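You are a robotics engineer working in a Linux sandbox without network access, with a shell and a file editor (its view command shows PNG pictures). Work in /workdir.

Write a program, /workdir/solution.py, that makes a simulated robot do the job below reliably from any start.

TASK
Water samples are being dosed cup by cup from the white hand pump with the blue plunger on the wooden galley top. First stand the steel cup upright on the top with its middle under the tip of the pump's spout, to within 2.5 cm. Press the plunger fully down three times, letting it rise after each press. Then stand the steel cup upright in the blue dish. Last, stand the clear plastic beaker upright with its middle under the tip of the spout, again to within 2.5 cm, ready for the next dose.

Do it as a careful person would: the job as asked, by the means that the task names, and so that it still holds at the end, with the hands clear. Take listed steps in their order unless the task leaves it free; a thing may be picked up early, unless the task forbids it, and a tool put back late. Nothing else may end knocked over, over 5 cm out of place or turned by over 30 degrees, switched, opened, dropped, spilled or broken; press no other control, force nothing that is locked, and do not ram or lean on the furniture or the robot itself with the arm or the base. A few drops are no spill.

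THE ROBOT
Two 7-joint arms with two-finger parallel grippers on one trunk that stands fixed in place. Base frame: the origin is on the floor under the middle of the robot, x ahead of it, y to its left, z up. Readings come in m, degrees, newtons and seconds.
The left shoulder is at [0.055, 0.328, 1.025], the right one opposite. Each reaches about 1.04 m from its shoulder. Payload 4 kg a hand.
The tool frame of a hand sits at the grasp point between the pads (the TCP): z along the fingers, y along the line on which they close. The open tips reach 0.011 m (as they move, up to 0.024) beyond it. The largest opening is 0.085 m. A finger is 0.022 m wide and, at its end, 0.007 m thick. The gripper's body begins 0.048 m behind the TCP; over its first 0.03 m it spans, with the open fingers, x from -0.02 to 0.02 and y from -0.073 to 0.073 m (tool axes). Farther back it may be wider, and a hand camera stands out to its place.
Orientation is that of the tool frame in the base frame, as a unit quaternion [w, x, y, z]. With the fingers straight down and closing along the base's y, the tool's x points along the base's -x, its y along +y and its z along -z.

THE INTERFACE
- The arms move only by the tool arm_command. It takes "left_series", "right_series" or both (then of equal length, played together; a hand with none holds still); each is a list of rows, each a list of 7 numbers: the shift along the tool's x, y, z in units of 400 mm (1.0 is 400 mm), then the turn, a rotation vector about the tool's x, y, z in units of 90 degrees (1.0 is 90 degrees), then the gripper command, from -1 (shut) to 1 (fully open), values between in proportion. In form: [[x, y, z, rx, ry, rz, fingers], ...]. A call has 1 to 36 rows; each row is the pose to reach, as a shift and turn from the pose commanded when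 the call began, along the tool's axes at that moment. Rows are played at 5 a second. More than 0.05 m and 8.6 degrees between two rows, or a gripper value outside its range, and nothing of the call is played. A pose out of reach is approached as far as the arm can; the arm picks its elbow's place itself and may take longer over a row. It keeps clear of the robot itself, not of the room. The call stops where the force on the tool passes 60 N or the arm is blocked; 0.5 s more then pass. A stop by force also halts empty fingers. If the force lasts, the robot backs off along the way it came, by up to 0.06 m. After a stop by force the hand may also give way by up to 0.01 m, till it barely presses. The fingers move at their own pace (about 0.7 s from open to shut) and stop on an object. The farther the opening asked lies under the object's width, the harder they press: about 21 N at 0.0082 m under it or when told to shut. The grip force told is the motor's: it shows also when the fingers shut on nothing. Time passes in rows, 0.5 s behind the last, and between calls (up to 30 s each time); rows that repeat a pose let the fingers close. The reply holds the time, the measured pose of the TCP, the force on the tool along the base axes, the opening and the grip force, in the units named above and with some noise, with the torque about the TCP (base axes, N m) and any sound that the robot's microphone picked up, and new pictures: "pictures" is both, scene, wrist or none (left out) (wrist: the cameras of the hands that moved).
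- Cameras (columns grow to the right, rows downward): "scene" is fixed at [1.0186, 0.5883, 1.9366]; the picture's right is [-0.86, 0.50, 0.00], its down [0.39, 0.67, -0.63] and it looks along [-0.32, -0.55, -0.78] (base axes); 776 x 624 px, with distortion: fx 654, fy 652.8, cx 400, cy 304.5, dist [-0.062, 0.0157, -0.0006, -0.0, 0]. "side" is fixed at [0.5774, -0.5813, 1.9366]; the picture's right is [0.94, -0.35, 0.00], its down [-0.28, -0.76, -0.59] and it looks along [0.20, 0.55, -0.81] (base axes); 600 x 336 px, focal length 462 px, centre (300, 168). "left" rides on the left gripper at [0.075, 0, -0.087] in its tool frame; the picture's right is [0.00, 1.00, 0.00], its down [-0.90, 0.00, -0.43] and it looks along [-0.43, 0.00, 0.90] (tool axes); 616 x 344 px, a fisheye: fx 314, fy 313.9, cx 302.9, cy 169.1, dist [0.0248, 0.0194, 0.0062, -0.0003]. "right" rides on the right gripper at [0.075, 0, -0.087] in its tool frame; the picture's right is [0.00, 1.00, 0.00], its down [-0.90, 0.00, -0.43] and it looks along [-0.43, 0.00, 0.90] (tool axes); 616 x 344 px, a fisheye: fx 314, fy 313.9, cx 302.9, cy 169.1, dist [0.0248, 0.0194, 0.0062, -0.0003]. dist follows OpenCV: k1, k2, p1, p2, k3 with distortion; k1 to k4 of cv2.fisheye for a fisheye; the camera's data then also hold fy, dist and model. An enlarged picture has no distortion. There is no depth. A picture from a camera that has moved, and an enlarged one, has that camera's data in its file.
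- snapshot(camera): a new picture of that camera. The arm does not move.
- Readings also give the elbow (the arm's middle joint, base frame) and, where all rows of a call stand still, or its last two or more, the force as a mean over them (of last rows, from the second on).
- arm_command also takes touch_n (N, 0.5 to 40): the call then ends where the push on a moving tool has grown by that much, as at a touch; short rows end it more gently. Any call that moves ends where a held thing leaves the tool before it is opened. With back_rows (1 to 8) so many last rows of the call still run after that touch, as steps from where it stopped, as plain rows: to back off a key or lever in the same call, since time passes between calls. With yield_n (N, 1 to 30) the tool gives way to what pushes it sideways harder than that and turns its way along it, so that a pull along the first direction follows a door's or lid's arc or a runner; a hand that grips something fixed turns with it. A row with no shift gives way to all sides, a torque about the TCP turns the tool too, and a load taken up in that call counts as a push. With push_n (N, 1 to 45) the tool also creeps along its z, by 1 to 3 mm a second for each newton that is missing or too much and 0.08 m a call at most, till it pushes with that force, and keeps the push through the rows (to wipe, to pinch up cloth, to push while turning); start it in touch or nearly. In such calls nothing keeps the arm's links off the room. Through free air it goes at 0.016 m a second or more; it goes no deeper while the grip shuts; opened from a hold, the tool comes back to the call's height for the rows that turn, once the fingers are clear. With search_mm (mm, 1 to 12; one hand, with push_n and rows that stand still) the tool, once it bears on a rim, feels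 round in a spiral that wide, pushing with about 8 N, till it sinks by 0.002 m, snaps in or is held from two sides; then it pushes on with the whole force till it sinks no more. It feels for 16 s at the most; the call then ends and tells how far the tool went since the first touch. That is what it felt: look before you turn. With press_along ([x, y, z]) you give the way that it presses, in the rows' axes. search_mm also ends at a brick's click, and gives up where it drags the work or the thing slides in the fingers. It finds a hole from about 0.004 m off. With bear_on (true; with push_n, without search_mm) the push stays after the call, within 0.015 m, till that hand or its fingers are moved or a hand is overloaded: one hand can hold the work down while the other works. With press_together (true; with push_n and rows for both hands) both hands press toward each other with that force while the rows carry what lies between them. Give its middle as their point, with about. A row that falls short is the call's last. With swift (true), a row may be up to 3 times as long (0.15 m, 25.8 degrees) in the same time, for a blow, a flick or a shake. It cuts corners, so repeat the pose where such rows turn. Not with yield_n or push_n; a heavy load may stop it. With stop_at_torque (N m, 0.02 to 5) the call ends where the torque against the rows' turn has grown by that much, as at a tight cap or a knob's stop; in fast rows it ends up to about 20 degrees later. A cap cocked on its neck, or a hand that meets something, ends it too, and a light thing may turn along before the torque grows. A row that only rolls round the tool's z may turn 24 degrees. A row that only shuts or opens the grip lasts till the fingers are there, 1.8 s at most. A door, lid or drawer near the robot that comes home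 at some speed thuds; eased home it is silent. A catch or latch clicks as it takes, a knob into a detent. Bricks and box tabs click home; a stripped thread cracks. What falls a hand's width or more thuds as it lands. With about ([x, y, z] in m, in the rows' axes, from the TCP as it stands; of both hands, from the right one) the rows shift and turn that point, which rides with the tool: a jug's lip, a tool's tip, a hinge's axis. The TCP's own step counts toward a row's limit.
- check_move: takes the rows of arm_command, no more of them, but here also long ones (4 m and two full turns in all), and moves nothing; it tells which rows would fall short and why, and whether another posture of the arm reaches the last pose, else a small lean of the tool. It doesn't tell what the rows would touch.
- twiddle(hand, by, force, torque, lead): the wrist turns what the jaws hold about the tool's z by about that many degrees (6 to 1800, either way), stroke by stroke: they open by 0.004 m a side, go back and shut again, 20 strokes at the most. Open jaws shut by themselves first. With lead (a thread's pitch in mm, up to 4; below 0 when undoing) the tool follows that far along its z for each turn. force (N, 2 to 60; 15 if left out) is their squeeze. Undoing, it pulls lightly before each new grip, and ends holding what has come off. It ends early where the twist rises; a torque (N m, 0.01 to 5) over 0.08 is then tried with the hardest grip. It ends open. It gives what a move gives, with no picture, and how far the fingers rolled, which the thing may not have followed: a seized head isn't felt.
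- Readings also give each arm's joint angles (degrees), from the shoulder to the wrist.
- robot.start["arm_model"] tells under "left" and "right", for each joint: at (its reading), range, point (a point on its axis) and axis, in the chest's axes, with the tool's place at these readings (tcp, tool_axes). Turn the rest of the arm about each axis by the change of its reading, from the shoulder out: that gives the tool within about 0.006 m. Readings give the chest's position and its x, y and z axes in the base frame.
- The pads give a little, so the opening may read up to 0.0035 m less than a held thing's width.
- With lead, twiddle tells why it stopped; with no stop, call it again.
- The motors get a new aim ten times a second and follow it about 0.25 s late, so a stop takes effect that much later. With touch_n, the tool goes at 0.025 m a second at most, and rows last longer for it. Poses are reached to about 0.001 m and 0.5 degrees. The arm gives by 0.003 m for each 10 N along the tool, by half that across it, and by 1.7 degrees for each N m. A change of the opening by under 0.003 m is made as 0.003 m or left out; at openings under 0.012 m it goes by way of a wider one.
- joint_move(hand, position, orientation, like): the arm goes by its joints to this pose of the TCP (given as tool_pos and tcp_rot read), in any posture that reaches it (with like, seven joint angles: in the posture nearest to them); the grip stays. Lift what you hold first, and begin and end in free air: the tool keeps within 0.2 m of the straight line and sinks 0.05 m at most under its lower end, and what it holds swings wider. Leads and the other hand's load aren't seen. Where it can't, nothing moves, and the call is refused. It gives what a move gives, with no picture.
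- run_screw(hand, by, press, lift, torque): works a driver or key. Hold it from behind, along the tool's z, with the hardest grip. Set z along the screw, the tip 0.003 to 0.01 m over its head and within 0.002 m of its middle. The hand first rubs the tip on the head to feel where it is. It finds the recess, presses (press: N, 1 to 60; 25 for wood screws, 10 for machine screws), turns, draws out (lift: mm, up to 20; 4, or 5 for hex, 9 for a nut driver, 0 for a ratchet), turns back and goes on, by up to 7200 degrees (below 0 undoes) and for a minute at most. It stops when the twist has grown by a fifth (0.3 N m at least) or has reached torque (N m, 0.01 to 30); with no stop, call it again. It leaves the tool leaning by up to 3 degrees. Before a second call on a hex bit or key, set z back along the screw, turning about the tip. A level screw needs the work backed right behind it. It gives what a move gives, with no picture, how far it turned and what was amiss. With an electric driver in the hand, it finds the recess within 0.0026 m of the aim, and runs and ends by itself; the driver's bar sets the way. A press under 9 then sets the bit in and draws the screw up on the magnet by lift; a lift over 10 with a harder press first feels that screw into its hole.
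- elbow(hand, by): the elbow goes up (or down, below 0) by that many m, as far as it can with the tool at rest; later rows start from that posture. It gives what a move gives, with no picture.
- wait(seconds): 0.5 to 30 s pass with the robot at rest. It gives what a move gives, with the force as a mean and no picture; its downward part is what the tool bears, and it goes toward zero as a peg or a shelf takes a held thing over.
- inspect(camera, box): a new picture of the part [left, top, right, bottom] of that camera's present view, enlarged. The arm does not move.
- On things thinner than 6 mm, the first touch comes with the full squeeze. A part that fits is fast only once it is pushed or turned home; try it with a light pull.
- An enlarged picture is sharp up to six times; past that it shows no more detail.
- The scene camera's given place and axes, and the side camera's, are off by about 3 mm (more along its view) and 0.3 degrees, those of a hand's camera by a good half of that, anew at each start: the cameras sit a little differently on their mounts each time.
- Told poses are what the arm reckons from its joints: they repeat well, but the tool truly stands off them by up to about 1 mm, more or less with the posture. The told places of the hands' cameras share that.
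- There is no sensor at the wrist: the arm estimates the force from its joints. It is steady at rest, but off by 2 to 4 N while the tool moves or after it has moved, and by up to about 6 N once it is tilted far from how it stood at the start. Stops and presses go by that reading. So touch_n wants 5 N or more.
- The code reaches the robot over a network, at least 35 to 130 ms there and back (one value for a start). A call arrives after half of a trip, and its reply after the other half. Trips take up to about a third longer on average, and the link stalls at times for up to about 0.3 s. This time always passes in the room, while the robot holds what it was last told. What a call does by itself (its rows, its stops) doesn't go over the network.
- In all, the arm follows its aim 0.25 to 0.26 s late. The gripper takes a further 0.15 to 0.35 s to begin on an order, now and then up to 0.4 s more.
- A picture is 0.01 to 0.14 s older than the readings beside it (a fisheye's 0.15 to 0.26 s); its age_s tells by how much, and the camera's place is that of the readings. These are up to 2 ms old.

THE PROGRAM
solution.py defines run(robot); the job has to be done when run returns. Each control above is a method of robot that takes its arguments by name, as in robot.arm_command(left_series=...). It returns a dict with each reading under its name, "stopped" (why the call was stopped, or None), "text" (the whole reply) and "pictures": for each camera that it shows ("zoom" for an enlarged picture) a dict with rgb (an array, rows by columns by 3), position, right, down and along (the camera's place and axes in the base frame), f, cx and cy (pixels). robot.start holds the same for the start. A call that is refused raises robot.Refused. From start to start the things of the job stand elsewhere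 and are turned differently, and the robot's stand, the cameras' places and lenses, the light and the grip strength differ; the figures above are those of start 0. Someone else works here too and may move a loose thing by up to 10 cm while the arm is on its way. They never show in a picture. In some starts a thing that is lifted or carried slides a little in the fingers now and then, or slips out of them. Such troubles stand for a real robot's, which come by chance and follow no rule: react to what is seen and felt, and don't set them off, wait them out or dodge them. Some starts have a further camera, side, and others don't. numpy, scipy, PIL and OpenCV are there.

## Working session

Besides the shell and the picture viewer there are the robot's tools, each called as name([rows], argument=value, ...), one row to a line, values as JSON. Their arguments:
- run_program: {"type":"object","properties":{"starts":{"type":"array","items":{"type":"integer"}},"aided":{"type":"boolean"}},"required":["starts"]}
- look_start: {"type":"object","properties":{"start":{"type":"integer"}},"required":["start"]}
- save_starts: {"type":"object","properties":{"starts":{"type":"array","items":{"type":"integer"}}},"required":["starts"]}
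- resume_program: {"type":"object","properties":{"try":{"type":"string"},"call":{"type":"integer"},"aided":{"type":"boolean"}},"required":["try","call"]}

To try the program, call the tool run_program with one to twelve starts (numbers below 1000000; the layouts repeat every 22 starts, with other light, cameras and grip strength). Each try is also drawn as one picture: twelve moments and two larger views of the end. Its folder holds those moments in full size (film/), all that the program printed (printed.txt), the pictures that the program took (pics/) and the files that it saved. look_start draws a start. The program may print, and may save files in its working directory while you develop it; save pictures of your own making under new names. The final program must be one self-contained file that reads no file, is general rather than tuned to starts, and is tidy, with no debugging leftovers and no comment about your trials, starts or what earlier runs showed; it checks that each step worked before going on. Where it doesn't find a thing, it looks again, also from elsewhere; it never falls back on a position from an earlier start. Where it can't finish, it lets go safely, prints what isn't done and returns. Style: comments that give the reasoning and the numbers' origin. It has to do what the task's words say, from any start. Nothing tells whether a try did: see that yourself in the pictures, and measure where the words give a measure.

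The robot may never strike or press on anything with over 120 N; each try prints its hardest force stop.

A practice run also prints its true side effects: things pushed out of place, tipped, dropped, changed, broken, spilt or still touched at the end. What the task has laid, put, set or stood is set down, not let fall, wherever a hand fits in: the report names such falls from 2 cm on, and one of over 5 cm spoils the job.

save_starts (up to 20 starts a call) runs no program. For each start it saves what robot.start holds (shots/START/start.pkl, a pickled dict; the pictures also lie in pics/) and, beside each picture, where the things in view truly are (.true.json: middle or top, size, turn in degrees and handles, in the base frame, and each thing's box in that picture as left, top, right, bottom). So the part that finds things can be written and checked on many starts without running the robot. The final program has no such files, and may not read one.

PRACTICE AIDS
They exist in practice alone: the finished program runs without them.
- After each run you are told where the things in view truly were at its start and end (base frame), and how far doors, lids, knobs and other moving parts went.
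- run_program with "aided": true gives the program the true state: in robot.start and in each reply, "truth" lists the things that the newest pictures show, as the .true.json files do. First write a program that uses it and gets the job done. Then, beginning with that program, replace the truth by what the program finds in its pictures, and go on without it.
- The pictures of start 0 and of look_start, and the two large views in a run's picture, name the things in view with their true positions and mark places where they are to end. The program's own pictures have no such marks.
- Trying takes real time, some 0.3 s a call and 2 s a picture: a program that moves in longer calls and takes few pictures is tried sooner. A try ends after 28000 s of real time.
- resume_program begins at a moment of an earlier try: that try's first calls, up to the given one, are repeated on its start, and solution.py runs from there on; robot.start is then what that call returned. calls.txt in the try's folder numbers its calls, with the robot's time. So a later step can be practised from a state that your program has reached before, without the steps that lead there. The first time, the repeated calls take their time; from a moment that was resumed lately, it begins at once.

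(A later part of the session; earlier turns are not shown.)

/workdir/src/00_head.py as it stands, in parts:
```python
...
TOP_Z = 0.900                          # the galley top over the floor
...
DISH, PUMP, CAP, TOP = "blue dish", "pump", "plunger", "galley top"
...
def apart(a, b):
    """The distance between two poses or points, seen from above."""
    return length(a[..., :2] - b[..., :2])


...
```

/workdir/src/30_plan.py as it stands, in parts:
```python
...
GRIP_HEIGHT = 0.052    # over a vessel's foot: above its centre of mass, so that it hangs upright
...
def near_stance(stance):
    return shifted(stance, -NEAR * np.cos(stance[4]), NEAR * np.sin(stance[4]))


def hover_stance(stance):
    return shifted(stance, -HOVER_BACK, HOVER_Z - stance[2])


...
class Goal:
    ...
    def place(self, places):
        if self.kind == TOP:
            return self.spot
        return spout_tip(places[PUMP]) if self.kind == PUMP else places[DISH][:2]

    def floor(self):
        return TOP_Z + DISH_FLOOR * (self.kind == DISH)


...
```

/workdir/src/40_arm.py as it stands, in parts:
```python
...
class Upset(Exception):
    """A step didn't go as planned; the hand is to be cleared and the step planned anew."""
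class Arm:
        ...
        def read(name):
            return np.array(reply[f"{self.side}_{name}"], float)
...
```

```bash
cd /workdir; cat src/40_arm.py src/50_job.py src/aided_eyes.py src/dev_tail.py; cat data.py tsee.py tplan.py
```

```text
# -------------------------------------------------------------------------------------- moving

class Upset(Exception):
    """A step didn't go as planned; the hand is to be cleared and the step planned anew."""


class Arm:
    """One arm of the robot, moved by stances and postures."""

    def __init__(self, robot, side):
        self.robot, self.side = robot, side
        self.chain = Chain(robot.start, side)
        self.fingers = 1.0
        self.stance = None                 # none until the arm has left the posture it began in
        self.note(robot.start)
        self.aim = self.pose
        self.idle = self.posture
        # Out of the other arm's way, the hand hangs over the place where it began.
        heading = bearing(self.pose[0] - self.chain.shoulder)
        self.rest = np.r_[self.pose[0][:2], HOVER_Z, heading, np.radians(70)]

    def note(self, reply):
        def read(name):
            return np.array(reply[f"{self.side}_{name}"], float)
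        self.pose = read("tool_pos"), Rotation.from_quat(np.roll(read("tcp_rot"), -1)).as_matrix()
        self.posture = np.radians(read("joint angles"))
        self.force, self.width = read("ft_force"), float(read("width"))
        self.stopped, self.heard = reply["stopped"], str(reply.get("heard", ""))

    def idle_balls(self):
        centres, radii = self.chain.balls(self.idle[None])
        return centres[0], radii

    def settle_aim(self):
        """After a stop or a miss, go on from where the tool really is."""
        position, axes = self.aim = self.pose
        self.stance = np.r_[position, bearing(axes[:, 2]), np.arcsin(-axes[2, 2])]

    def swing(self, postures, stance):
        """Go by the joints, in pieces of 40 degrees at most, so as to keep to the checked line."""
        for posture in postures:
            start = self.posture
            count = int(np.ceil(abs(posture - start).max() / np.radians(40) - 0.01))
            for piece in np.linspace(start, posture, count + 1)[1:]:
                tcp, tool, _, _ = self.chain.forward(piece[None])
                self.note(self.robot.joint_move(
                    hand=self.side, position=tcp[0].tolist(), like=np.degrees(piece).tolist(),
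                    orientation=np.roll(Rotation.from_matrix(tool[0]).as_quat(), 1).tolist()))
                self.settle_aim()
                if self.stopped:
                    raise Upset(self.stopped)
        self.move([stance])

    def play(self, stances, **options):
        """One call with these stances as its rows; they count from the pose last commanded."""
        position, axes = self.aim
        wanted = tool_axes(stances)
        rows = np.c_[(stances[:, :3] - position) @ axes / 0.4,
                     Rotation.from_matrix(axes.T @ wanted).as_rotvec() / (np.pi / 2),
                     np.full(len(stances), self.fingers)]
        self.note(self.robot.arm_command(**{f"{self.side}_series": rows.tolist()}, **options))
        self.aim, self.stance = (stances[-1, :3], wanted[-1]), stances[-1]
        if self.stopped:
            self.settle_aim()

    def move(self, stances, speed=0.15):
        """Straight moves that each start and end gently, with no joint over 35 degrees a second."""
        rows, posture, start = [], self.posture, self.stance
        for goal in stances:
            path = densify([start, goal], 0.01)
            trail = self.chain.track(posture[None], path)[0][0]
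            effort = np.max([length(np.diff(path[:, :3], axis=0)) / (speed / 5),
                             abs(np.diff(path[:, 3:], axis=0)).max(1) / np.radians(6),
                             abs(np.diff(trail, axis=0)).max(1) / np.radians(7)], 0) + 1e-6
            count = int(np.ceil(effort.sum() * np.pi / 2))
            eased = effort.sum() * (1 - np.cos(np.linspace(0, np.pi, count + 1)[1:])) / 2
            rows += zip(*(np.interp(eased, np.r_[0, effort.cumsum()], part) for part in path.T))
            posture, start = trail[-1], path[-1]
        for chunk in np.array_split(np.array(rows), -(-len(rows) // 36)):
            self.play(chunk)
            if self.stopped:
                raise Upset(self.stopped)
        if length(self.pose[0] - self.aim[0]) > 0.01:
            self.settle_aim()
            raise Upset("the arm fell short")

    def feel(self, goal, force):
        """Go straight to a stance at 0.015 m a second, or to a touch; tells whether it touched."""
        self.play(densify([self.stance, goal], 0.003)[1:37], touch_n=force)
        return bool(self.stopped)

    def set_fingers(self, fingers):
        if fingers != self.fingers:
            self.fingers = fingers
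            self.play(np.array([self.stance] * 3))


# ------------------------------------------------------------------------------------- the job

PRESSES = 3
ATTEMPTS = 8           # tries at one step, with those spent on a thing that was moved
MOVED = 0.012          # a thing seen farther than this from its place calls for a new plan
PLACED = 0.012         # half of what the task allows under the spout


class Job:
    def __init__(self, robot):
        self.arms = [Arm(robot, side) for side in ("right", "left")]
        self.eyes = Eyes(robot)
        self.places = self.eyes.places
        self.planner = Planner(self.arms, self.places)
        self.active = None                 # the arm that is out over the top
        self.holding = None
        self.presses = 0

    def run(self):
        self.eyes.survey()
        self.bring(CUP, Goal(PUMP))
        self.pump()
        self.bring(CUP, Goal(DISH))
        self.bring(BEAKER, Goal(PUMP))

    def stands_at(self, vessel, goal):
        spot = self.places[vessel]
        if goal.kind == DISH:
            return in_dish(spot, self.places[DISH], vessel.rim)
        return length(spot[:2] - goal.place(self.places)) < PLACED

    def look(self, needed):
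        """Look from the working hand; tells whether everything is where the plan has it."""
        before = dict(self.places)
        self.eyes.look(self.active, needed, self.holding)
        moved = [thing for thing in before if thing != self.holding
                 and length(self.places[thing][:2] - before[thing][:2]) > MOVED]
        return not moved

    def begin(self, plan):
        arm = plan.arm
        if self.active not in (None, arm):
            self.retire()
        self.active = arm
        way = self.planner.swing(arm, plan.posture)
        arm.swing(way, plan.approach[0])

    def retire(self):
        arm = self.active
        posture, _ = self.planner.best_posture(arm, [arm.rest, arm.rest])
        arm.swing(self.planner.swing(arm, posture), arm.rest)
        arm.idle = arm.posture

    def bring(self, vessel, goal):
        for _ in range(ATTEMPTS):
            if self.stands_at(vessel, goal):
                return
            mover, target = vessel, goal
            plan = self.planner.transfer(vessel, goal)
            if plan is None:
                detour = self.planner.detour(vessel, goal)
                if detour is None:
                    raise GiveUp(f"no clear way to take the {vessel.name} to the {goal.kind}")
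                mover, target = detour
                plan = self.planner.transfer(mover, target)
            try:
                if self.take(mover, plan):
                    self.deliver(mover, target)
            except Upset as upset:
                print(f"Moving the {mover.name}: {upset}")
                self.clear_hand()
                self.look([mover])
        raise GiveUp(f"the {vessel.name} could not be stood at the {goal.kind}")

    def take(self, vessel, plan):
        arm, planned = plan.arm, plan.approach[-1]

        def grip():
            return grip_stance(self.places[vessel], planned[2] - GRIP_HEIGHT, *planned[3:])

        self.begin(plan)
        arm.set_fingers(1.0)
        if not self.look([vessel]):
            return False
        arm.move([near_stance(grip())])
        if not self.look([vessel]):
            arm.move([plan.approach[0]])
            return False
        arm.move([near_stance(grip()), grip()], 0.05)
        self.look([vessel])
        arm.set_fingers(-1.0)
        if not 2 * vessel.foot - 0.008 < arm.width < 2 * vessel.rim + 0.002:
            raise Upset(f"the fingers closed to {arm.width:.3f} m")
        self.holding = vessel
        return True

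    def deliver(self, vessel, goal):
        arm = self.active
        for _ in range(ATTEMPTS):
            plan = self.planner.delivery(arm, vessel, goal)
            if plan is None:
                raise Upset("no clear way on from here")
            arm.move(plan.carry[:-2], 0.1)
            if not self.look([vessel]):
                continue
            arm.move(plan.carry[-2:], 0.1)
            if self.look([vessel]):
                break
        stand = plan.enter[-1]
        arm.move(plan.enter[:-1], 0.05)
        self.look([vessel])
        arm.move([shifted(stand, up=0.008)], 0.05)
        if not arm.feel(shifted(stand, up=-0.012), 6):
            raise Upset("no touch")
        arm.set_fingers(1.0)
        self.holding = None
        self.places[vessel] = np.r_[goal.place(self.places), 0]
        arm.move([near_stance(arm.stance)], 0.06)
        self.look([vessel])
        arm.move([hover_stance(stand)])
        self.look([vessel])

    def clear_hand(self):
        arm = self.active
        arm.set_fingers(1.0)
        self.holding = None
        arm.move([near_stance(arm.stance), hover_stance(arm.stance)], 0.08)

    def pump(self):
        plan = self.planner.pressing()
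        arm = plan.arm
        self.begin(plan)
        arm.set_fingers(-1.0)
        watch, over, deep = plan.approach
        while self.presses < PRESSES:
            self.look([CUP, PUMP])
            arm.move([over])
            self.look([])
            rest = arm.force[2]
            arm.play(np.vstack([densify([over, shifted(deep, up=-0.024)], 0.008)[1:], [shifted(deep, up=-0.024)] * 3]))
            print('press', arm.pose[0] - deep[:3], arm.force[2] - rest, arm.heard)
            self.look([])
            arm.move([over], 0.08)
            arm.move([watch])
            self.presses += 1
        self.look([CUP, PUMP])


def run(robot):
    Job(robot).run()

import pickle
np.set_printoptions(precision=4,suppress=True,linewidth=170)
def places_of(things):
    th={t['name']:t for t in things}; P={}
    for n,k in [('steel cup',CUP),('mixing beaker',BEAKER),('weighing dish',DISH)]:
        if n in th: P[k]=np.r_[th[n]['centre'][:2],np.radians(th[n]['yaw'])]
    if 'galley top' in th:
        P[TOP]=np.r_[th['galley top']['top'][:2],np.radians(th['galley top']['yaw'])]
        if 'galley pump plunger' in th: P[PUMP]=np.r_[th['galley pump plunger']['centre'][:2],P[TOP][2]-np.pi/2]
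    return P
class Eyes:
    def __init__(s,robot): s.robot=robot; s.places={}; s.n=0
    def survey(s): s.places.update(places_of(s.robot.start['truth']))
    def look(s,arm,needed,held=None):
        r=s.robot.snapshot(camera=arm.side); r2=s.robot.snapshot(camera='scene') if arm.stance[2]>1.15 else None
        T={t['name']:t for t in r['truth']+(r2['truth'] if r2 else [])}
        new=places_of(T.values())
        for k in new:
            if k!=held and length(new[k][:2]-s.places[k][:2])>0.004: print('   MOVED',k,s.places[k],new[k])
        s.places.update(new)
        print('   look',s.n,[(n[:5],t['centre'],t.get('tilt',t.get('now'))) for n,t in T.items() if n in [{CUP:'steel cup',BEAKER:'mixing beaker',PUMP:'galley pump plunger',DISH:'weighing dish'}[k] for k in needed or [PUMP]]])
        pics=dict(r['pictures']); pics.update(r2['pictures'] if r2 else {})
        pickle.dump(dict(pics=pics,truth=list(T.values()),stance=arm.stance,pose=arm.pose,side=arm.side,held=held and held.name,needed=[getattr(k,'name',k) for k in needed],width=arm.width,posture=arm.posture),open(f'look{s.n:03d}.pkl','wb')); s.n+=1

np.set_printoptions(precision=4,suppress=True,linewidth=170)
_note=Arm.note
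def _n(self,reply):
    _note(self,reply); h=self.side
    if reply['time']>0:
        extra=[l for l in reply['text'].split('\n') if 'leant' in l or 'short' in l or 'heard' in l or ('stopped' in l)]
        print('  t',reply['time'],h[0],reply[h+'_tool_pos'],'F',reply[h+'_ft_force'],'w',reply[h+'_width'],reply[h+'_grip_force'],'q',np.round(reply[h+'_joint angles']).astype(int),'el',np.round(reply[h+'_elbow'],2),*extra)
Arm.note=_n
def _wrap(cls,name,fmt):
    f=getattr(cls,name)
    def g(self,*a,**k):
        r=f(self,*a,**k); print('#',name,fmt(a,r)); return r
    setattr(cls,name,g)
def _desc(a,p):
    if p is None: return 'NONE'
    return f'{p.arm.side} dip {np.degrees((p.approach or p.enter)[0][4]):.0f} head {[round(float(np.degrees(x[-1][3]))) for x in (p.approach,p.enter) if x]} lift {max([c[2] for c in p.carry]+[0])-TOP_Z-GRIP_HEIGHT:.3f} cost {p.cost:.2f} q {np.degrees(p.posture).round()}'
_wrap(Planner,'delivery',_desc)
_b=Job.begin
def _begin(self,plan): print('# begin',_desc(None,plan)); return _b(self,plan)
Job.begin=_begin
_wrap(Planner,'detour',lambda a,r:r)
import pickle,json,glob,numpy as np
def start(i): return pickle.load(open(f'shots/{i}/start.pkl','rb'))
def truth(i):
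    T={}
    for f in glob.glob(f'shots/{i}/**/*.true.json',recursive=True):
        d=json.load(open(f)); d=d if isinstance(d,list) else d.get('things',d)
        for t in d: T[t['name']]=t
    return T
def looks(pat='runs/007_start*/look*.pkl'):
    for f in sorted(glob.glob(pat)):
        d=pickle.load(open(f,'rb')); d['file']=f; d['T']={t['name']:t for t in d['truth']}; yield d
import sys,time
exec(''.join(open(f'src/{n}.py').read() for n in ('00_head','20_eyes','30_plan','40_arm')))
from data import start,truth,looks
np.set_printoptions(precision=3,suppress=True,linewidth=170)
NAMES={CUP:'steel cup',BEAKER:'mixing beaker',DISH:'weighing dish',PUMP:'galley pump plunger',TOP:'galley top'}
def true_places(T,T0=None):
    P={}
    top=T.get('galley top') or T0['galley top']
    P[TOP]=np.r_[top['top'][:2],np.radians(top['yaw'])]
    pp=T.get(NAMES[PUMP]) or T0[NAMES[PUMP]]; P[PUMP]=np.r_[pp['centre'][:2],P[TOP][2]-np.pi/2]
    if NAMES[DISH] in T: P[DISH]=np.r_[T[NAMES[DISH]]['centre'][:2],np.radians(T[NAMES[DISH]]['yaw'])]
    for v in (CUP,BEAKER):
        if NAMES[v] in T: c=T[NAMES[v]]['centre']; P[v]=np.r_[c[:2],round(c[2]-v.height/2-TOP_Z,3)]
    return P
def draw(pic,P,scale=2,col=(0,255,0),im=None):
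    v=View(pic); im=cv2.resize(pic['rgb'],None,fx=scale,fy=scale,interpolation=cv2.INTER_CUBIC) if im is None else im
    for t,p in P.items():
        for _,pts in outlines(t,p[None],v.eye,0):
            for u in v.project(pts[0]): cv2.circle(im,tuple(np.round((u+.5)*scale-.5).astype(int).tolist()),2,col,-1)
    return im
def hide_fingers(view,pose,width):
    p,R=pose; w=width/2
    for s in(-1,1):
        for box in ([(w-.003,0.015),(w+.009,0.015),(w-.003,-.03),(w+.016,-.03)],[(w+.016,-.022),(.076,-.045),(w-.003,-.03),(.02,-.07),(.076,-.07)]):
            view.hide(np.array([[x,s*y,z] for y,z in box for x in(-.012,.013)])@R.T+p)
class FR: pass
def arms_of(s):
    r=FR(); r.start=s; return [Arm(r,k) for k in('right','left')]
def start_views(s,names=('scene','side','right','left')):
    arms=arms_of(s); V={}
    for n in names:
        v=V[n]=View(s['pictures'][n])
        for a in arms:
            if a.side==n: hide_fingers(v,a.pose,a.width)
            elif n in('scene','side'):
                c,r=a.chain.balls(a.posture[None]); v.hide_balls(c[0],r*1.15)
    return V
import json,time,sys,pickle
exec(open('src/00_head.py').read()+open('src/30_plan.py').read())
np.set_printoptions(precision=3,suppress=True,linewidth=170)
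def start(i): return pickle.load(open(f'shots/{i}/start.pkl','rb'))
def places_of(things):
    th={t['name']:t for t in things}; P={}
    for n,k in [('steel cup',CUP),('mixing beaker',BEAKER),('weighing dish',DISH)]:
        if n in th: P[k]=np.r_[th[n]['centre'][:2],np.radians(th[n]['yaw'])]
    if 'galley top' in th:
        P[TOP]=np.r_[th['galley top']['top'][:2],np.radians(th['galley top']['yaw'])]
        if 'galley pump plunger' in th: P[PUMP]=np.r_[th['galley pump plunger']['centre'][:2],P[TOP][2]-np.pi/2]
    return P
def truth(i): return places_of(json.load(open(f'shots/{i}/pics/000_scene.true.json'))['things'])
class FakeArm:
    def __init__(s,st,side): s.side=side; s.chain=Chain(st,side); s.posture=np.radians(st[side+'_joint angles']); s.home=s.posture
    def idle_balls(s):
        b,r=s.chain.balls(s.home[None]); return b[0],r
def desc(p):
    if p is None: return 'NONE'
    if not p.carry: return f'{p.arm.side} dip {np.degrees(p.approach[0][4]):.0f} head {np.degrees(p.approach[0][3]):.0f} q {np.degrees(p.posture).round()}'
    return f'{p.arm.side} dip {np.degrees(p.approach[0][4]):.0f} head {np.degrees(p.approach[0][3]):.0f}->{np.degrees(p.enter[-1][3]):.0f} lift {max(c[2] for c in p.carry)-TOP_Z-GRIP_HEIGHT:.3f} cost {p.cost:.2f} q {np.degrees(p.posture).round()}'
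def job(st,P,log=print):
    arms=[FakeArm(st,s) for s in ('right','left')]
    def adv(p):
        for a in arms:
            if a is not p.arm: a.posture=a.home
        s=p.approach+p.carry+p.enter+([near_stance(p.enter[-1]),hover_stance(p.enter[-1])] if p.enter else p.approach[1::-1])
        p.arm.posture=p.arm.chain.track(p.posture[None],densify(s))[0][0,-1]
    ok=True
    for v,g in [(CUP,Goal(PUMP)),(None,None),(CUP,Goal(DISH)),(BEAKER,Goal(PUMP))]:
        t=time.time(); pl=Planner(arms,P)
        p=pl.pressing() if v is None else pl.transfer(v,g)
        if p is None and v:
            d=pl.detour(v,g); log('   detour',d,'%.1fs'%(time.time()-t))
            if d:
                p=pl.transfer(*d); log('     ',desc(p)); adv(p); P[d[0]]=np.r_[d[1].spot,0]; p=pl.transfer(v,g)
        log('  ',v.name if v else 'press',desc(p),'%.1fs'%(time.time()-t))
        if p: adv(p)
        else: ok=False
        if v: P[v]=np.r_[g.place(P),0]
    return ok
if __name__=='__main__':
  for i in map(int,sys.argv[1:]):
    print('start',i); job(start(i),truth(i))
```

```bash
cd /workdir; python - <<'E'
s=open('src/40_arm.py').read()
s=s.replace('''class Upset(Exception):
    """A step didn't go as planned; the hand is to be cleared and the step planned anew."""


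''','')
open('src/40_arm.py','w').write(s)
s=open('tplan.py').read()
s=s.replace("P[k]=np.r_[th[n]['centre'][:2],np.radians(th[n]['yaw'])]","P[k]=np.r_[th[n]['centre'][:2],np.radians(th[n]['yaw'])*(k==DISH)]")
s=s.replace("np.degrees(p.enter[-1][3])","np.degrees(p.carry[-1][3])")
s=s.replace("""lift {max(c[2] for c in p.carry)-TOP_Z-GRIP_HEIGHT:.3f}""","""lifts {[round(float(c[2]-TOP_Z-GRIP_HEIGHT),3) for c in p.carry]} len {sum(apart(a,b) for a,b in zip(p.carry,p.carry[1:])):.2f}""")
s=s.replace("p.approach+p.carry+p.enter+([near_stance(p.enter[-1]),hover_stance(p.enter[-1])] if p.enter else","p.approach+p.carry+([near_stance(p.carry[-1]),hover_stance(p.carry[-1])] if p.carry else")
s=s.replace("P[v]=np.r_[g.place(P),0]","P[v]=np.r_[g.place(P),g.floor()-TOP_Z]")
open('tplan.py','w').write(s)
E
(python tplan.py 0 1 2 3 4 5 6 7 8 9 10 > /tmp/p1.txt 2>&1 &  python tplan.py 11 12 13 14 15 16 17 18 19 20 21 > /tmp/p2.txt 2>&1; wait); cat /tmp/p1.txt /tmp/p2.txt | cut -c1-200
```

```text
start 0
   steel cup right dip 30 head 16->-4 lifts [0.012, 0.012, 0.012, 0.0] len 0.30 cost 2.03 q [ 72.  45.  79.  79. -72.  35.  33.] 1.1s
   press right dip 30 head 5 q [ 41.  22.  50.  95. -68.  20.  58.] 0.1s
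   steel cup right dip 30 head -4->52 lifts [0.012, 0.012, 0.012, 0.06, 0.06, 0.004] len 0.61 cost 5.60 q [ 66.  37.  85.  96. -73.  29.  43.] 1.6s
   clear beaker right dip 30 head 55->6 lifts [0.012, 0.012, 0.012, 0.0] len 0.39 cost 1.87 q [ 58.   7.  53. 110. -76.  47.  96.] 1.3s
start 1
   steel cup right dip 30 head -73->-86 lifts [0.012, 0.012, 0.012, 0.0] len 0.23 cost 1.50 q [ -32.   13.  -59.  107.   69.   90. -117.] 0.8s
   press right dip 30 head -54 q [ 26. -28.  52. 125.  84.  37. -77.] 0.1s
   steel cup right dip 30 head -76->-10 lifts [0.012, 0.012, 0.06, 0.06, 0.004] len 0.64 cost 5.65 q [-38.  -4. -13. 118.  70.  45. -95.] 1.1s
   clear beaker right dip 30 head -101->-76 lifts [0.012, 0.012, 0.012, 0.0] len 0.19 cost 1.53 q [ -59.   -0.  -66.  115.   56.   92. -120.] 0.6s
start 2
   steel cup left dip 30 head -12->5 lifts [0.012, 0.012, 0.012, 0.0] len 0.18 cost 1.27 q [ 63.  42. 131. 124. -90.  89.  93.] 0.6s
   press left dip 30 head 9 q [ 52.  28.  90. 105. -87.  37.  72.] 0.1s
   steel cup left dip 30 head 5->11 lifts [0.012, 0.012, 0.012, 0.06, 0.06, 0.004] len 0.38 cost 5.07 q [ 55.  28.  88. 105. -87.  36.  71.] 1.1s
   clear beaker left dip 30 head 9->5 lifts [0.012, 0.012, 0.012, 0.0] len 0.22 cost 0.95 q [ 30.  31.  91. 104. -94.  58.  85.] 0.6s
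start 3
   steel cup right dip 30 head 44->2 lifts [0.012, 0.012, 0.012, 0.0] len 0.32 cost 1.85 q [ 56.  -2.  59. 116. -70.  42.  94.] 1.2s
   press right dip 30 head 2 q [ 38.  21.  50.  95. -68.  20.  58.] 0.1s
   steel cup right dip 30 head -8->49 lifts [0.012, 0.012, 0.012, 0.06, 0.06, 0.004] len 0.58 cost 5.38 q [ 63.  37.  86.  96. -74.  29.  43.] 1.6s
   clear beaker right dip 30 head 11->-8 lifts [0.012, 0.012, 0.012, 0.0] len 0.29 cost 1.29 q [ 69.  44.  80.  81. -72.  34.  34.] 0.7s
start 4
   steel cup right dip 30 head 13->2 lifts [0.012, 0.012, 0.012, 0.0] len 0.36 cost 1.59 q [ 64.  50.  79.  69. -72.  38.  27.] 0.7s
   press right dip 30 head 2 q [ 38.  21.  50.  95. -68.  20.  58.] 0.1s
   steel cup right dip 30 head -8->37 lifts [0.012, 0.012, 0.06, 0.06, 0.06, 0.004] len 0.57 cost 5.21 q [ 63.  37.  86.  96. -74.  29.  43.] 1.5s
   clear beaker right dip 30 head 0->-18 lifts [0.012, 0.012, 0.012, 0.0] len 0.30 cost 1.49 q [  25.   -4.  -26.  118. -111.  -44.   85.] 1.6s
start 5
   detour (Vessel(name='clear beaker', foot=0.03, rim=0.04, height=0.075), Goal(kind='galley top', spot=array([ 0.63, -0.28]))) 1.3s
      right dip 30 head -18->-15 lifts [0.012, 0.012, 0.012, 0.0] len 0.12 cost 1.01 q [   3.    9.  -26.  106. -105.  -43.   86.]
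   steel cup right dip 30 head 19->-18 lifts [0.012, 0.012, 0.012, 0.0] len 0.36 cost 1.44 q [  18.   13.  -26.  101. -106.  -25.  100.] 3.2s
   press right dip 30 head 2 q [ 38.  21.  50.  95. -68.  20.  58.] 0.1s
   steel cup right dip 30 head -18->9 lifts [0.012, 0.012, 0.012, 0.06, 0.06, 0.004] len 0.27 cost 4.60 q [   3.   23.  -25.   88. -104.  -44.   94.] 1.3s
   clear beaker right dip 30 head -15->-18 lifts [0.012, 0.012, 0.012, 0.0] len 0.23 cost 1.25 q [  11.   -7.  -25.  120. -112.  -44.   85.] 1.3s
start 6
   detour (Vessel(name='clear beaker', foot=0.03, rim=0.04, height=0.075), Goal(kind='galley top', spot=array([ 0.63, -0.28]))) 2.1s
      right dip 30 head -19->-15 lifts [0.012, 0.012, 0.012, 0.0] len 0.12 cost 1.19 q [   2.    9.  -26.  106. -105.  -43.   86.]
   steel cup right dip 30 head 11->-18 lifts [0.012, 0.012, 0.012, 0.0] len 0.30 cost 1.36 q [   8.   -1.  -27.  115. -110.  -22.   99.] 4.0s
   press right dip 30 head 2 q [ 38.  21.  50.  95. -68.  20.  59.] 0.1s
   steel cup right dip 30 head -8->25 lifts [0.012, 0.012, 0.012, 0.06, 0.06, 0.004] len 0.45 cost 5.01 q [ 63.  37.  86.  96. -74.  29.  43.] 1.1s
   clear beaker right dip 30 head -15->-18 lifts [0.012, 0.012, 0.012, 0.0] len 0.23 cost 1.32 q [  11.   -7.  -25.  120. -112.  -44.   85.] 1.3s
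start 7
   steel cup right dip 30 head 14->-8 lifts [0.012, 0.012, 0.012, 0.0] len 0.30 cost 1.78 q [  14.   15.  -26.   98. -107.  -26.  101.] 1.0s
   press right dip 30 head 2 q [ 38.  21.  50.  95. -68.  20.  58.] 0.1s
   steel cup right dip 30 head 2->52 lifts [0.012, 0.012, 0.012, 0.06, 0.06, 0.004] len 0.61 cost 5.77 q [ 40.  19.  51.  98. -68.  18.  60.] 1.5s
   clear beaker right dip 30 head 10->2 lifts [0.012, 0.012, 0.012, 0.0] len 0.30 cost 1.19 q [ 66.  45.  79.  79. -72.  35.  33.] 0.6s
start 8
   steel cup right dip 30 head 21->-18 lifts [0.012, 0.012, 0.012, 0.0] len 0.46 cost 2.21 q [  19.   -7.  -25.  120. -115.  -20.  102.] 2.0s
   press right dip 30 head 2 q [ 38.  21.  50.  95. -68.  20.  58.] 0.1s
   steel cup right dip 30 head 2->57 lifts [0.012, 0.012, 0.012, 0.06, 0.06, 0.004] len 0.68 cost 5.83 q [ 40.  19.  51.  98. -68.  18.  59.] 1.6s
   clear beaker right dip 30 head 5->-8 lifts [0.012, 0.012, 0.012, 0.0] len 0.18 cost 1.05 q [   4.   12.  -26.  102. -106.  -25.  100.] 0.9s
start 9
   steel cup left dip 42 head -8->-15 lifts [0.012, 0.012, 0.012, 0.0] len 0.40 cost 2.76 q [-30. -23.  18. 120. -38.  58.  71.] 0.8s
   press left dip 30 head 9 q [ 52.  28.  90. 105. -87.  37.  72.] 0.1s
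   steel cup left dip 30 head -25->44 lifts [0.012, 0.012, 0.06, 0.06, 0.004] len 0.61 cost 5.89 q [ 12.  38.  76.  87. -97.  87.  95.] 1.0s
   clear beaker left dip 30 head -10->5 lifts [0.012, 0.012, 0.012, 0.0] len 0.16 cost 0.91 q [ 61.  41. 129. 123. -91.  87.  93.] 0.6s
start 10
   steel cup left dip 30 head 58->15 lifts [0.012, 0.012, 0.012, 0.0] len 0.37 cost 1.64 q [ -29.   -3.  -47.  116.   64.   66. -105.] 0.9s
   press left dip 30 head 9 q [-63.  26. -76. 102.  86.  30. -71.] 0.1s
   steel cup left dip 30 head 5->53 lifts [0.012, 0.012, 0.012, 0.06, 0.06, 0.004] len 0.56 cost 5.58 q [-59.  32. -83. 102. -90. -37. 109.] 1.1s
   clear beaker left dip 30 head 15->5 lifts [0.012, 0.012, 0.012, 0.0] len 0.25 cost 1.58 q [ -40.   33. -120.  122.   86.   98. -109.] 0.6s
start 11
   steel cup right dip 30 head -8->-28 lifts [0.012, 0.012, 0.06, 0.06, 0.06, 0.012, 0.012, 0.0] len 0.43 cost 4.27 q [ 34.  26. -51.  91. -99. -87.  72.] 1.8s
   press right dip 30 head 2 q [ 38.  21.  50.  95. -68.  20.  58.] 0.1s
   steel cup right dip 30 head -8->35 lifts [0.012, 0.012, 0.012, 0.06, 0.06, 0.004] len 0.34 cost 4.86 q [ 63.  37.  86.  96. -74.  29.  43.] 1.2s
   clear beaker right dip 30 head 2->-18 lifts [0.012, 0.012, 0.012, 0.0] len 0.33 cost 1.85 q [ 18.  -8. -33. 120.  66.  43. -93.] 1.2s
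start 12
   steel cup right dip 30 head -46->-76 lifts [0.012, 0.012, 0.012, 0.0] len 0.39 cost 2.20 q [  32.    0.  -27.  114.   57.   90. -119.] 1.0s
   press right dip 30 head -56 q [-60. -10. -30. 121.  61.  22. -77.] 0.1s
   steel cup right dip 30 head -66->2 lifts [0.012, 0.012, 0.012, 0.06, 0.06, 0.004] len 0.63 cost 5.45 q [-36.  -5. -21. 119.  69.  45. -95.] 2.6s
   clear beaker right dip 30 head -24->-56 lifts [0.012, 0.012, 0.012, 0.0] len 0.36 cost 1.59 q [-20.   0. -20. 114.  70.  22. -81.] 1.0s
start 13
   steel cup right dip 30 head 29->-18 lifts [0.012, 0.012, 0.012, 0.0] len 0.44 cost 2.53 q [ -4.  24. -47.  92.  68.  20. -57.] 1.4s
   press right dip 30 head 2 q [  37.   21.   49.   95.  113.  -20. -123.] 0.1s
   steel cup right dip 30 head -18->40 lifts [0.012, 0.012, 0.012, 0.06, 0.06, 0.004] len 0.60 cost 6.17 q [ -3.  24. -34.  87.  79.  48. -87.] 1.9s
   clear beaker right dip 30 head 28->2 lifts [0.012, 0.012, 0.012, 0.0] len 0.24 cost 1.24 q [  63.   -3.   58.  116.  113.  -20. -101.] 0.8s
start 14
   steel cup right dip 42 head -12->-8 lifts [0.012, 0.012, 0.012, 0.0] len 0.48 cost 4.77 q [  53.    5.    5.   99. -131.  -59.   99.] 0.9s
   press right dip 30 head 2 q [ 38.  21.  50.  95. -68.  20.  58.] 0.1s
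   detour (Vessel(name='clear beaker', foot=0.03, rim=0.04, height=0.075), Goal(kind='galley top', spot=array([ 0.63, -0.28]))) 1.9s
      right dip 30 head -16->-15 lifts [0.012, 0.012, 0.012, 0.0] len 0.10 cost 0.86 q [   5.    7.  -26.  108. -106.  -43.   86.]
   steel cup right dip 30 head -18->26 lifts [0.012, 0.012, 0.012, 0.06, 0.06, 0.004] len 0.54 cost 5.09 q [   3.   23.  -25.   88. -104.  -44.   94.] 4.4s
   clear beaker right dip 30 head -15->-18 lifts [0.012, 0.012, 0.012, 0.0] len 0.23 cost 1.26 q [  11.   -7.  -25.  120. -112.  -44.   85.] 1.3s
start 15
   steel cup right dip 30 head -26->-28 lifts [0.012, 0.012, 0.012, 0.0] len 0.21 cost 1.55 q [  20.   23.  -44.   92.   77.   84. -108.] 0.9s
   press right dip 30 head 2 q [  37.   21.   49.   95.  113.  -20. -123.] 0.1s
   steel cup right dip 30 head -8->22 lifts [0.012, 0.012, 0.012, 0.06, 0.06, 0.004] len 0.54 cost 5.28 q [ -1.  17. -17.  94.  68.  24. -74.] 1.7s
   clear beaker right dip 30 head -26->-18 lifts [0.012, 0.012, 0.012, 0.0] len 0.27 cost 1.44 q [  32.   -2.  -19.  116.   66.   67. -106.] 0.8s
start 16
   steel cup right dip 30 head 22->-18 lifts [0.012, 0.012, 0.012, 0.0] len 0.58 cost 2.30 q [ 24.  45. -38.  54.  70.  41. -53.] 2.2s
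   press right dip 30 head 2 q [  37.   21.   49.   95.  113.  -19. -122.] 0.1s
   steel cup right dip 30 head -8->31 lifts [0.012, 0.012, 0.012, 0.06, 0.06, 0.004] len 0.64 cost 5.59 q [ -1.  18. -17.  94.  68.  24. -74.] 2.0s
   clear beaker right dip 30 head 3->2 lifts [0.012, 0.012, 0.012, 0.0] len 0.15 cost 1.15 q [ 69.  38.  82.  92. -72.  29.  40.] 0.6s
start 17
   steel cup right dip 42 head 45->2 lifts [0.012, 0.012, 0.012, 0.0] len 0.42 cost 2.84 q [ 55.   7.  58. 100. -53.  51.  72.] 1.8s
   press right dip 30 head 2 q [ 38.  21.  50.  95. -68.  20.  58.] 0.1s
   detour (Vessel(name='clear beaker', foot=0.03, rim=0.04, height=0.075), Goal(kind='galley top', spot=array([ 0.63, -0.23]))) 3.2s
      right dip 30 head -11->-0 lifts [0.012, 0.012, 0.012, 0.0] len 0.08 cost 1.10 q [  10.    5.  -26.  110. -106.  -43.   85.]
   steel cup right dip 30 head -8->42 lifts [0.012, 0.012, 0.012, 0.06, 0.06, 0.004] len 0.43 cost 5.05 q [ 63.  37.  87.  96. -74.  29.  43.] 5.6s
   clear beaker right dip 30 head -10->-18 lifts [0.012, 0.012, 0.012, 0.0] len 0.24 cost 1.33 q [  15.   -6.  -25.  119. -112.  -44.   85.] 1.2s
start 18
   steel cup right dip 30 head 7->-8 lifts [0.012, 0.012, 0.012, 0.0] len 0.20 cost 1.49 q [   7.   20.  -26.   92. -108.  -27.  105.] 0.8s
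   press right dip 30 head 2 q [ 38.  21.  50.  95. -68.  20.  58.] 0.1s
   steel cup right dip 30 head -8->36 lifts [0.012, 0.012, 0.012, 0.06, 0.06, 0.004] len 0.47 cost 4.80 q [ 63.  37.  87.  96. -74.  29.  43.] 1.3s
   clear beaker right dip 30 head -27->-18 lifts [0.012, 0.012, 0.012, 0.0] len 0.27 cost 1.48 q [  16.   -2.  -33.  116. -115.  -67.   74.] 0.8s
start 19
   steel cup right dip 30 head 47->2 lifts [0.012, 0.012, 0.012, 0.0] len 0.38 cost 1.55 q [ 67.  14.  78. 109. -82.  57.  98.] 1.5s
   press right dip 30 head 2 q [ 38.  21.  50.  95. -68.  20.  59.] 0.1s
   steel cup right dip 30 head -8->24 lifts [0.012, 0.012, 0.012, 0.06, 0.06, 0.012, 0.012, 0.06, 0.06, 0.004] len 0.64 cost 6.83 q [ -1.  18. -17.  94.  68.  24. -74.] 1.5s
   clear beaker right dip 30 head 32->2 lifts [0.012, 0.012, 0.012, 0.0] len 0.27 cost 1.29 q [ 51.  18.  52.  99.  99. -35. -98.] 0.9s
start 20
   steel cup right dip 30 head 30->2 lifts [0.012, 0.012, 0.012, 0.0] len 0.29 cost 1.94 q [ 56.  -3.  49. 117. -67.  20.  80.] 1.7s
   press right dip 30 head 2 q [ 38.  21.  50.  95. -68.  20.  58.] 0.1s
   steel cup right dip 20 head -8->21 lifts [0.012, 0.012, 0.012, 0.06, 0.06, 0.012, 0.012, 0.06, 0.06, 0.004] len 0.66 cost 8.57 q [ 12.  17.  -1. 104. -64. -22.  56.] 1.2s
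   clear beaker right dip 30 head -6->-8 lifts [0.012, 0.012, 0.012, 0.0] len 0.17 cost 0.92 q [  15.   19.  -25.   94. -104.  -44.   91.] 0.8s
start 21
   steel cup right dip 30 head -51->-28 lifts [0.012, 0.012, 0.012, 0.0] len 0.24 cost 1.95 q [  65.   33.   28.   71. -135.  -84.   81.] 0.6s
   press right dip 30 head 2 q [ 38.  21.  50.  95. -68.  20.  58.] 0.1s
   steel cup right dip 30 head -18->20 lifts [0.012, 0.012, 0.012, 0.06, 0.06, 0.004] len 0.51 cost 5.09 q [   3.   23.  -25.   88. -104.  -44.   94.] 1.4s
   clear beaker right dip 30 head -21->-18 lifts [0.012, 0.012, 0.012, 0.0] len 0.20 cost 1.06 q [   3.   -3.  -26.  117. -110.  -44.   85.] 1.0s
```

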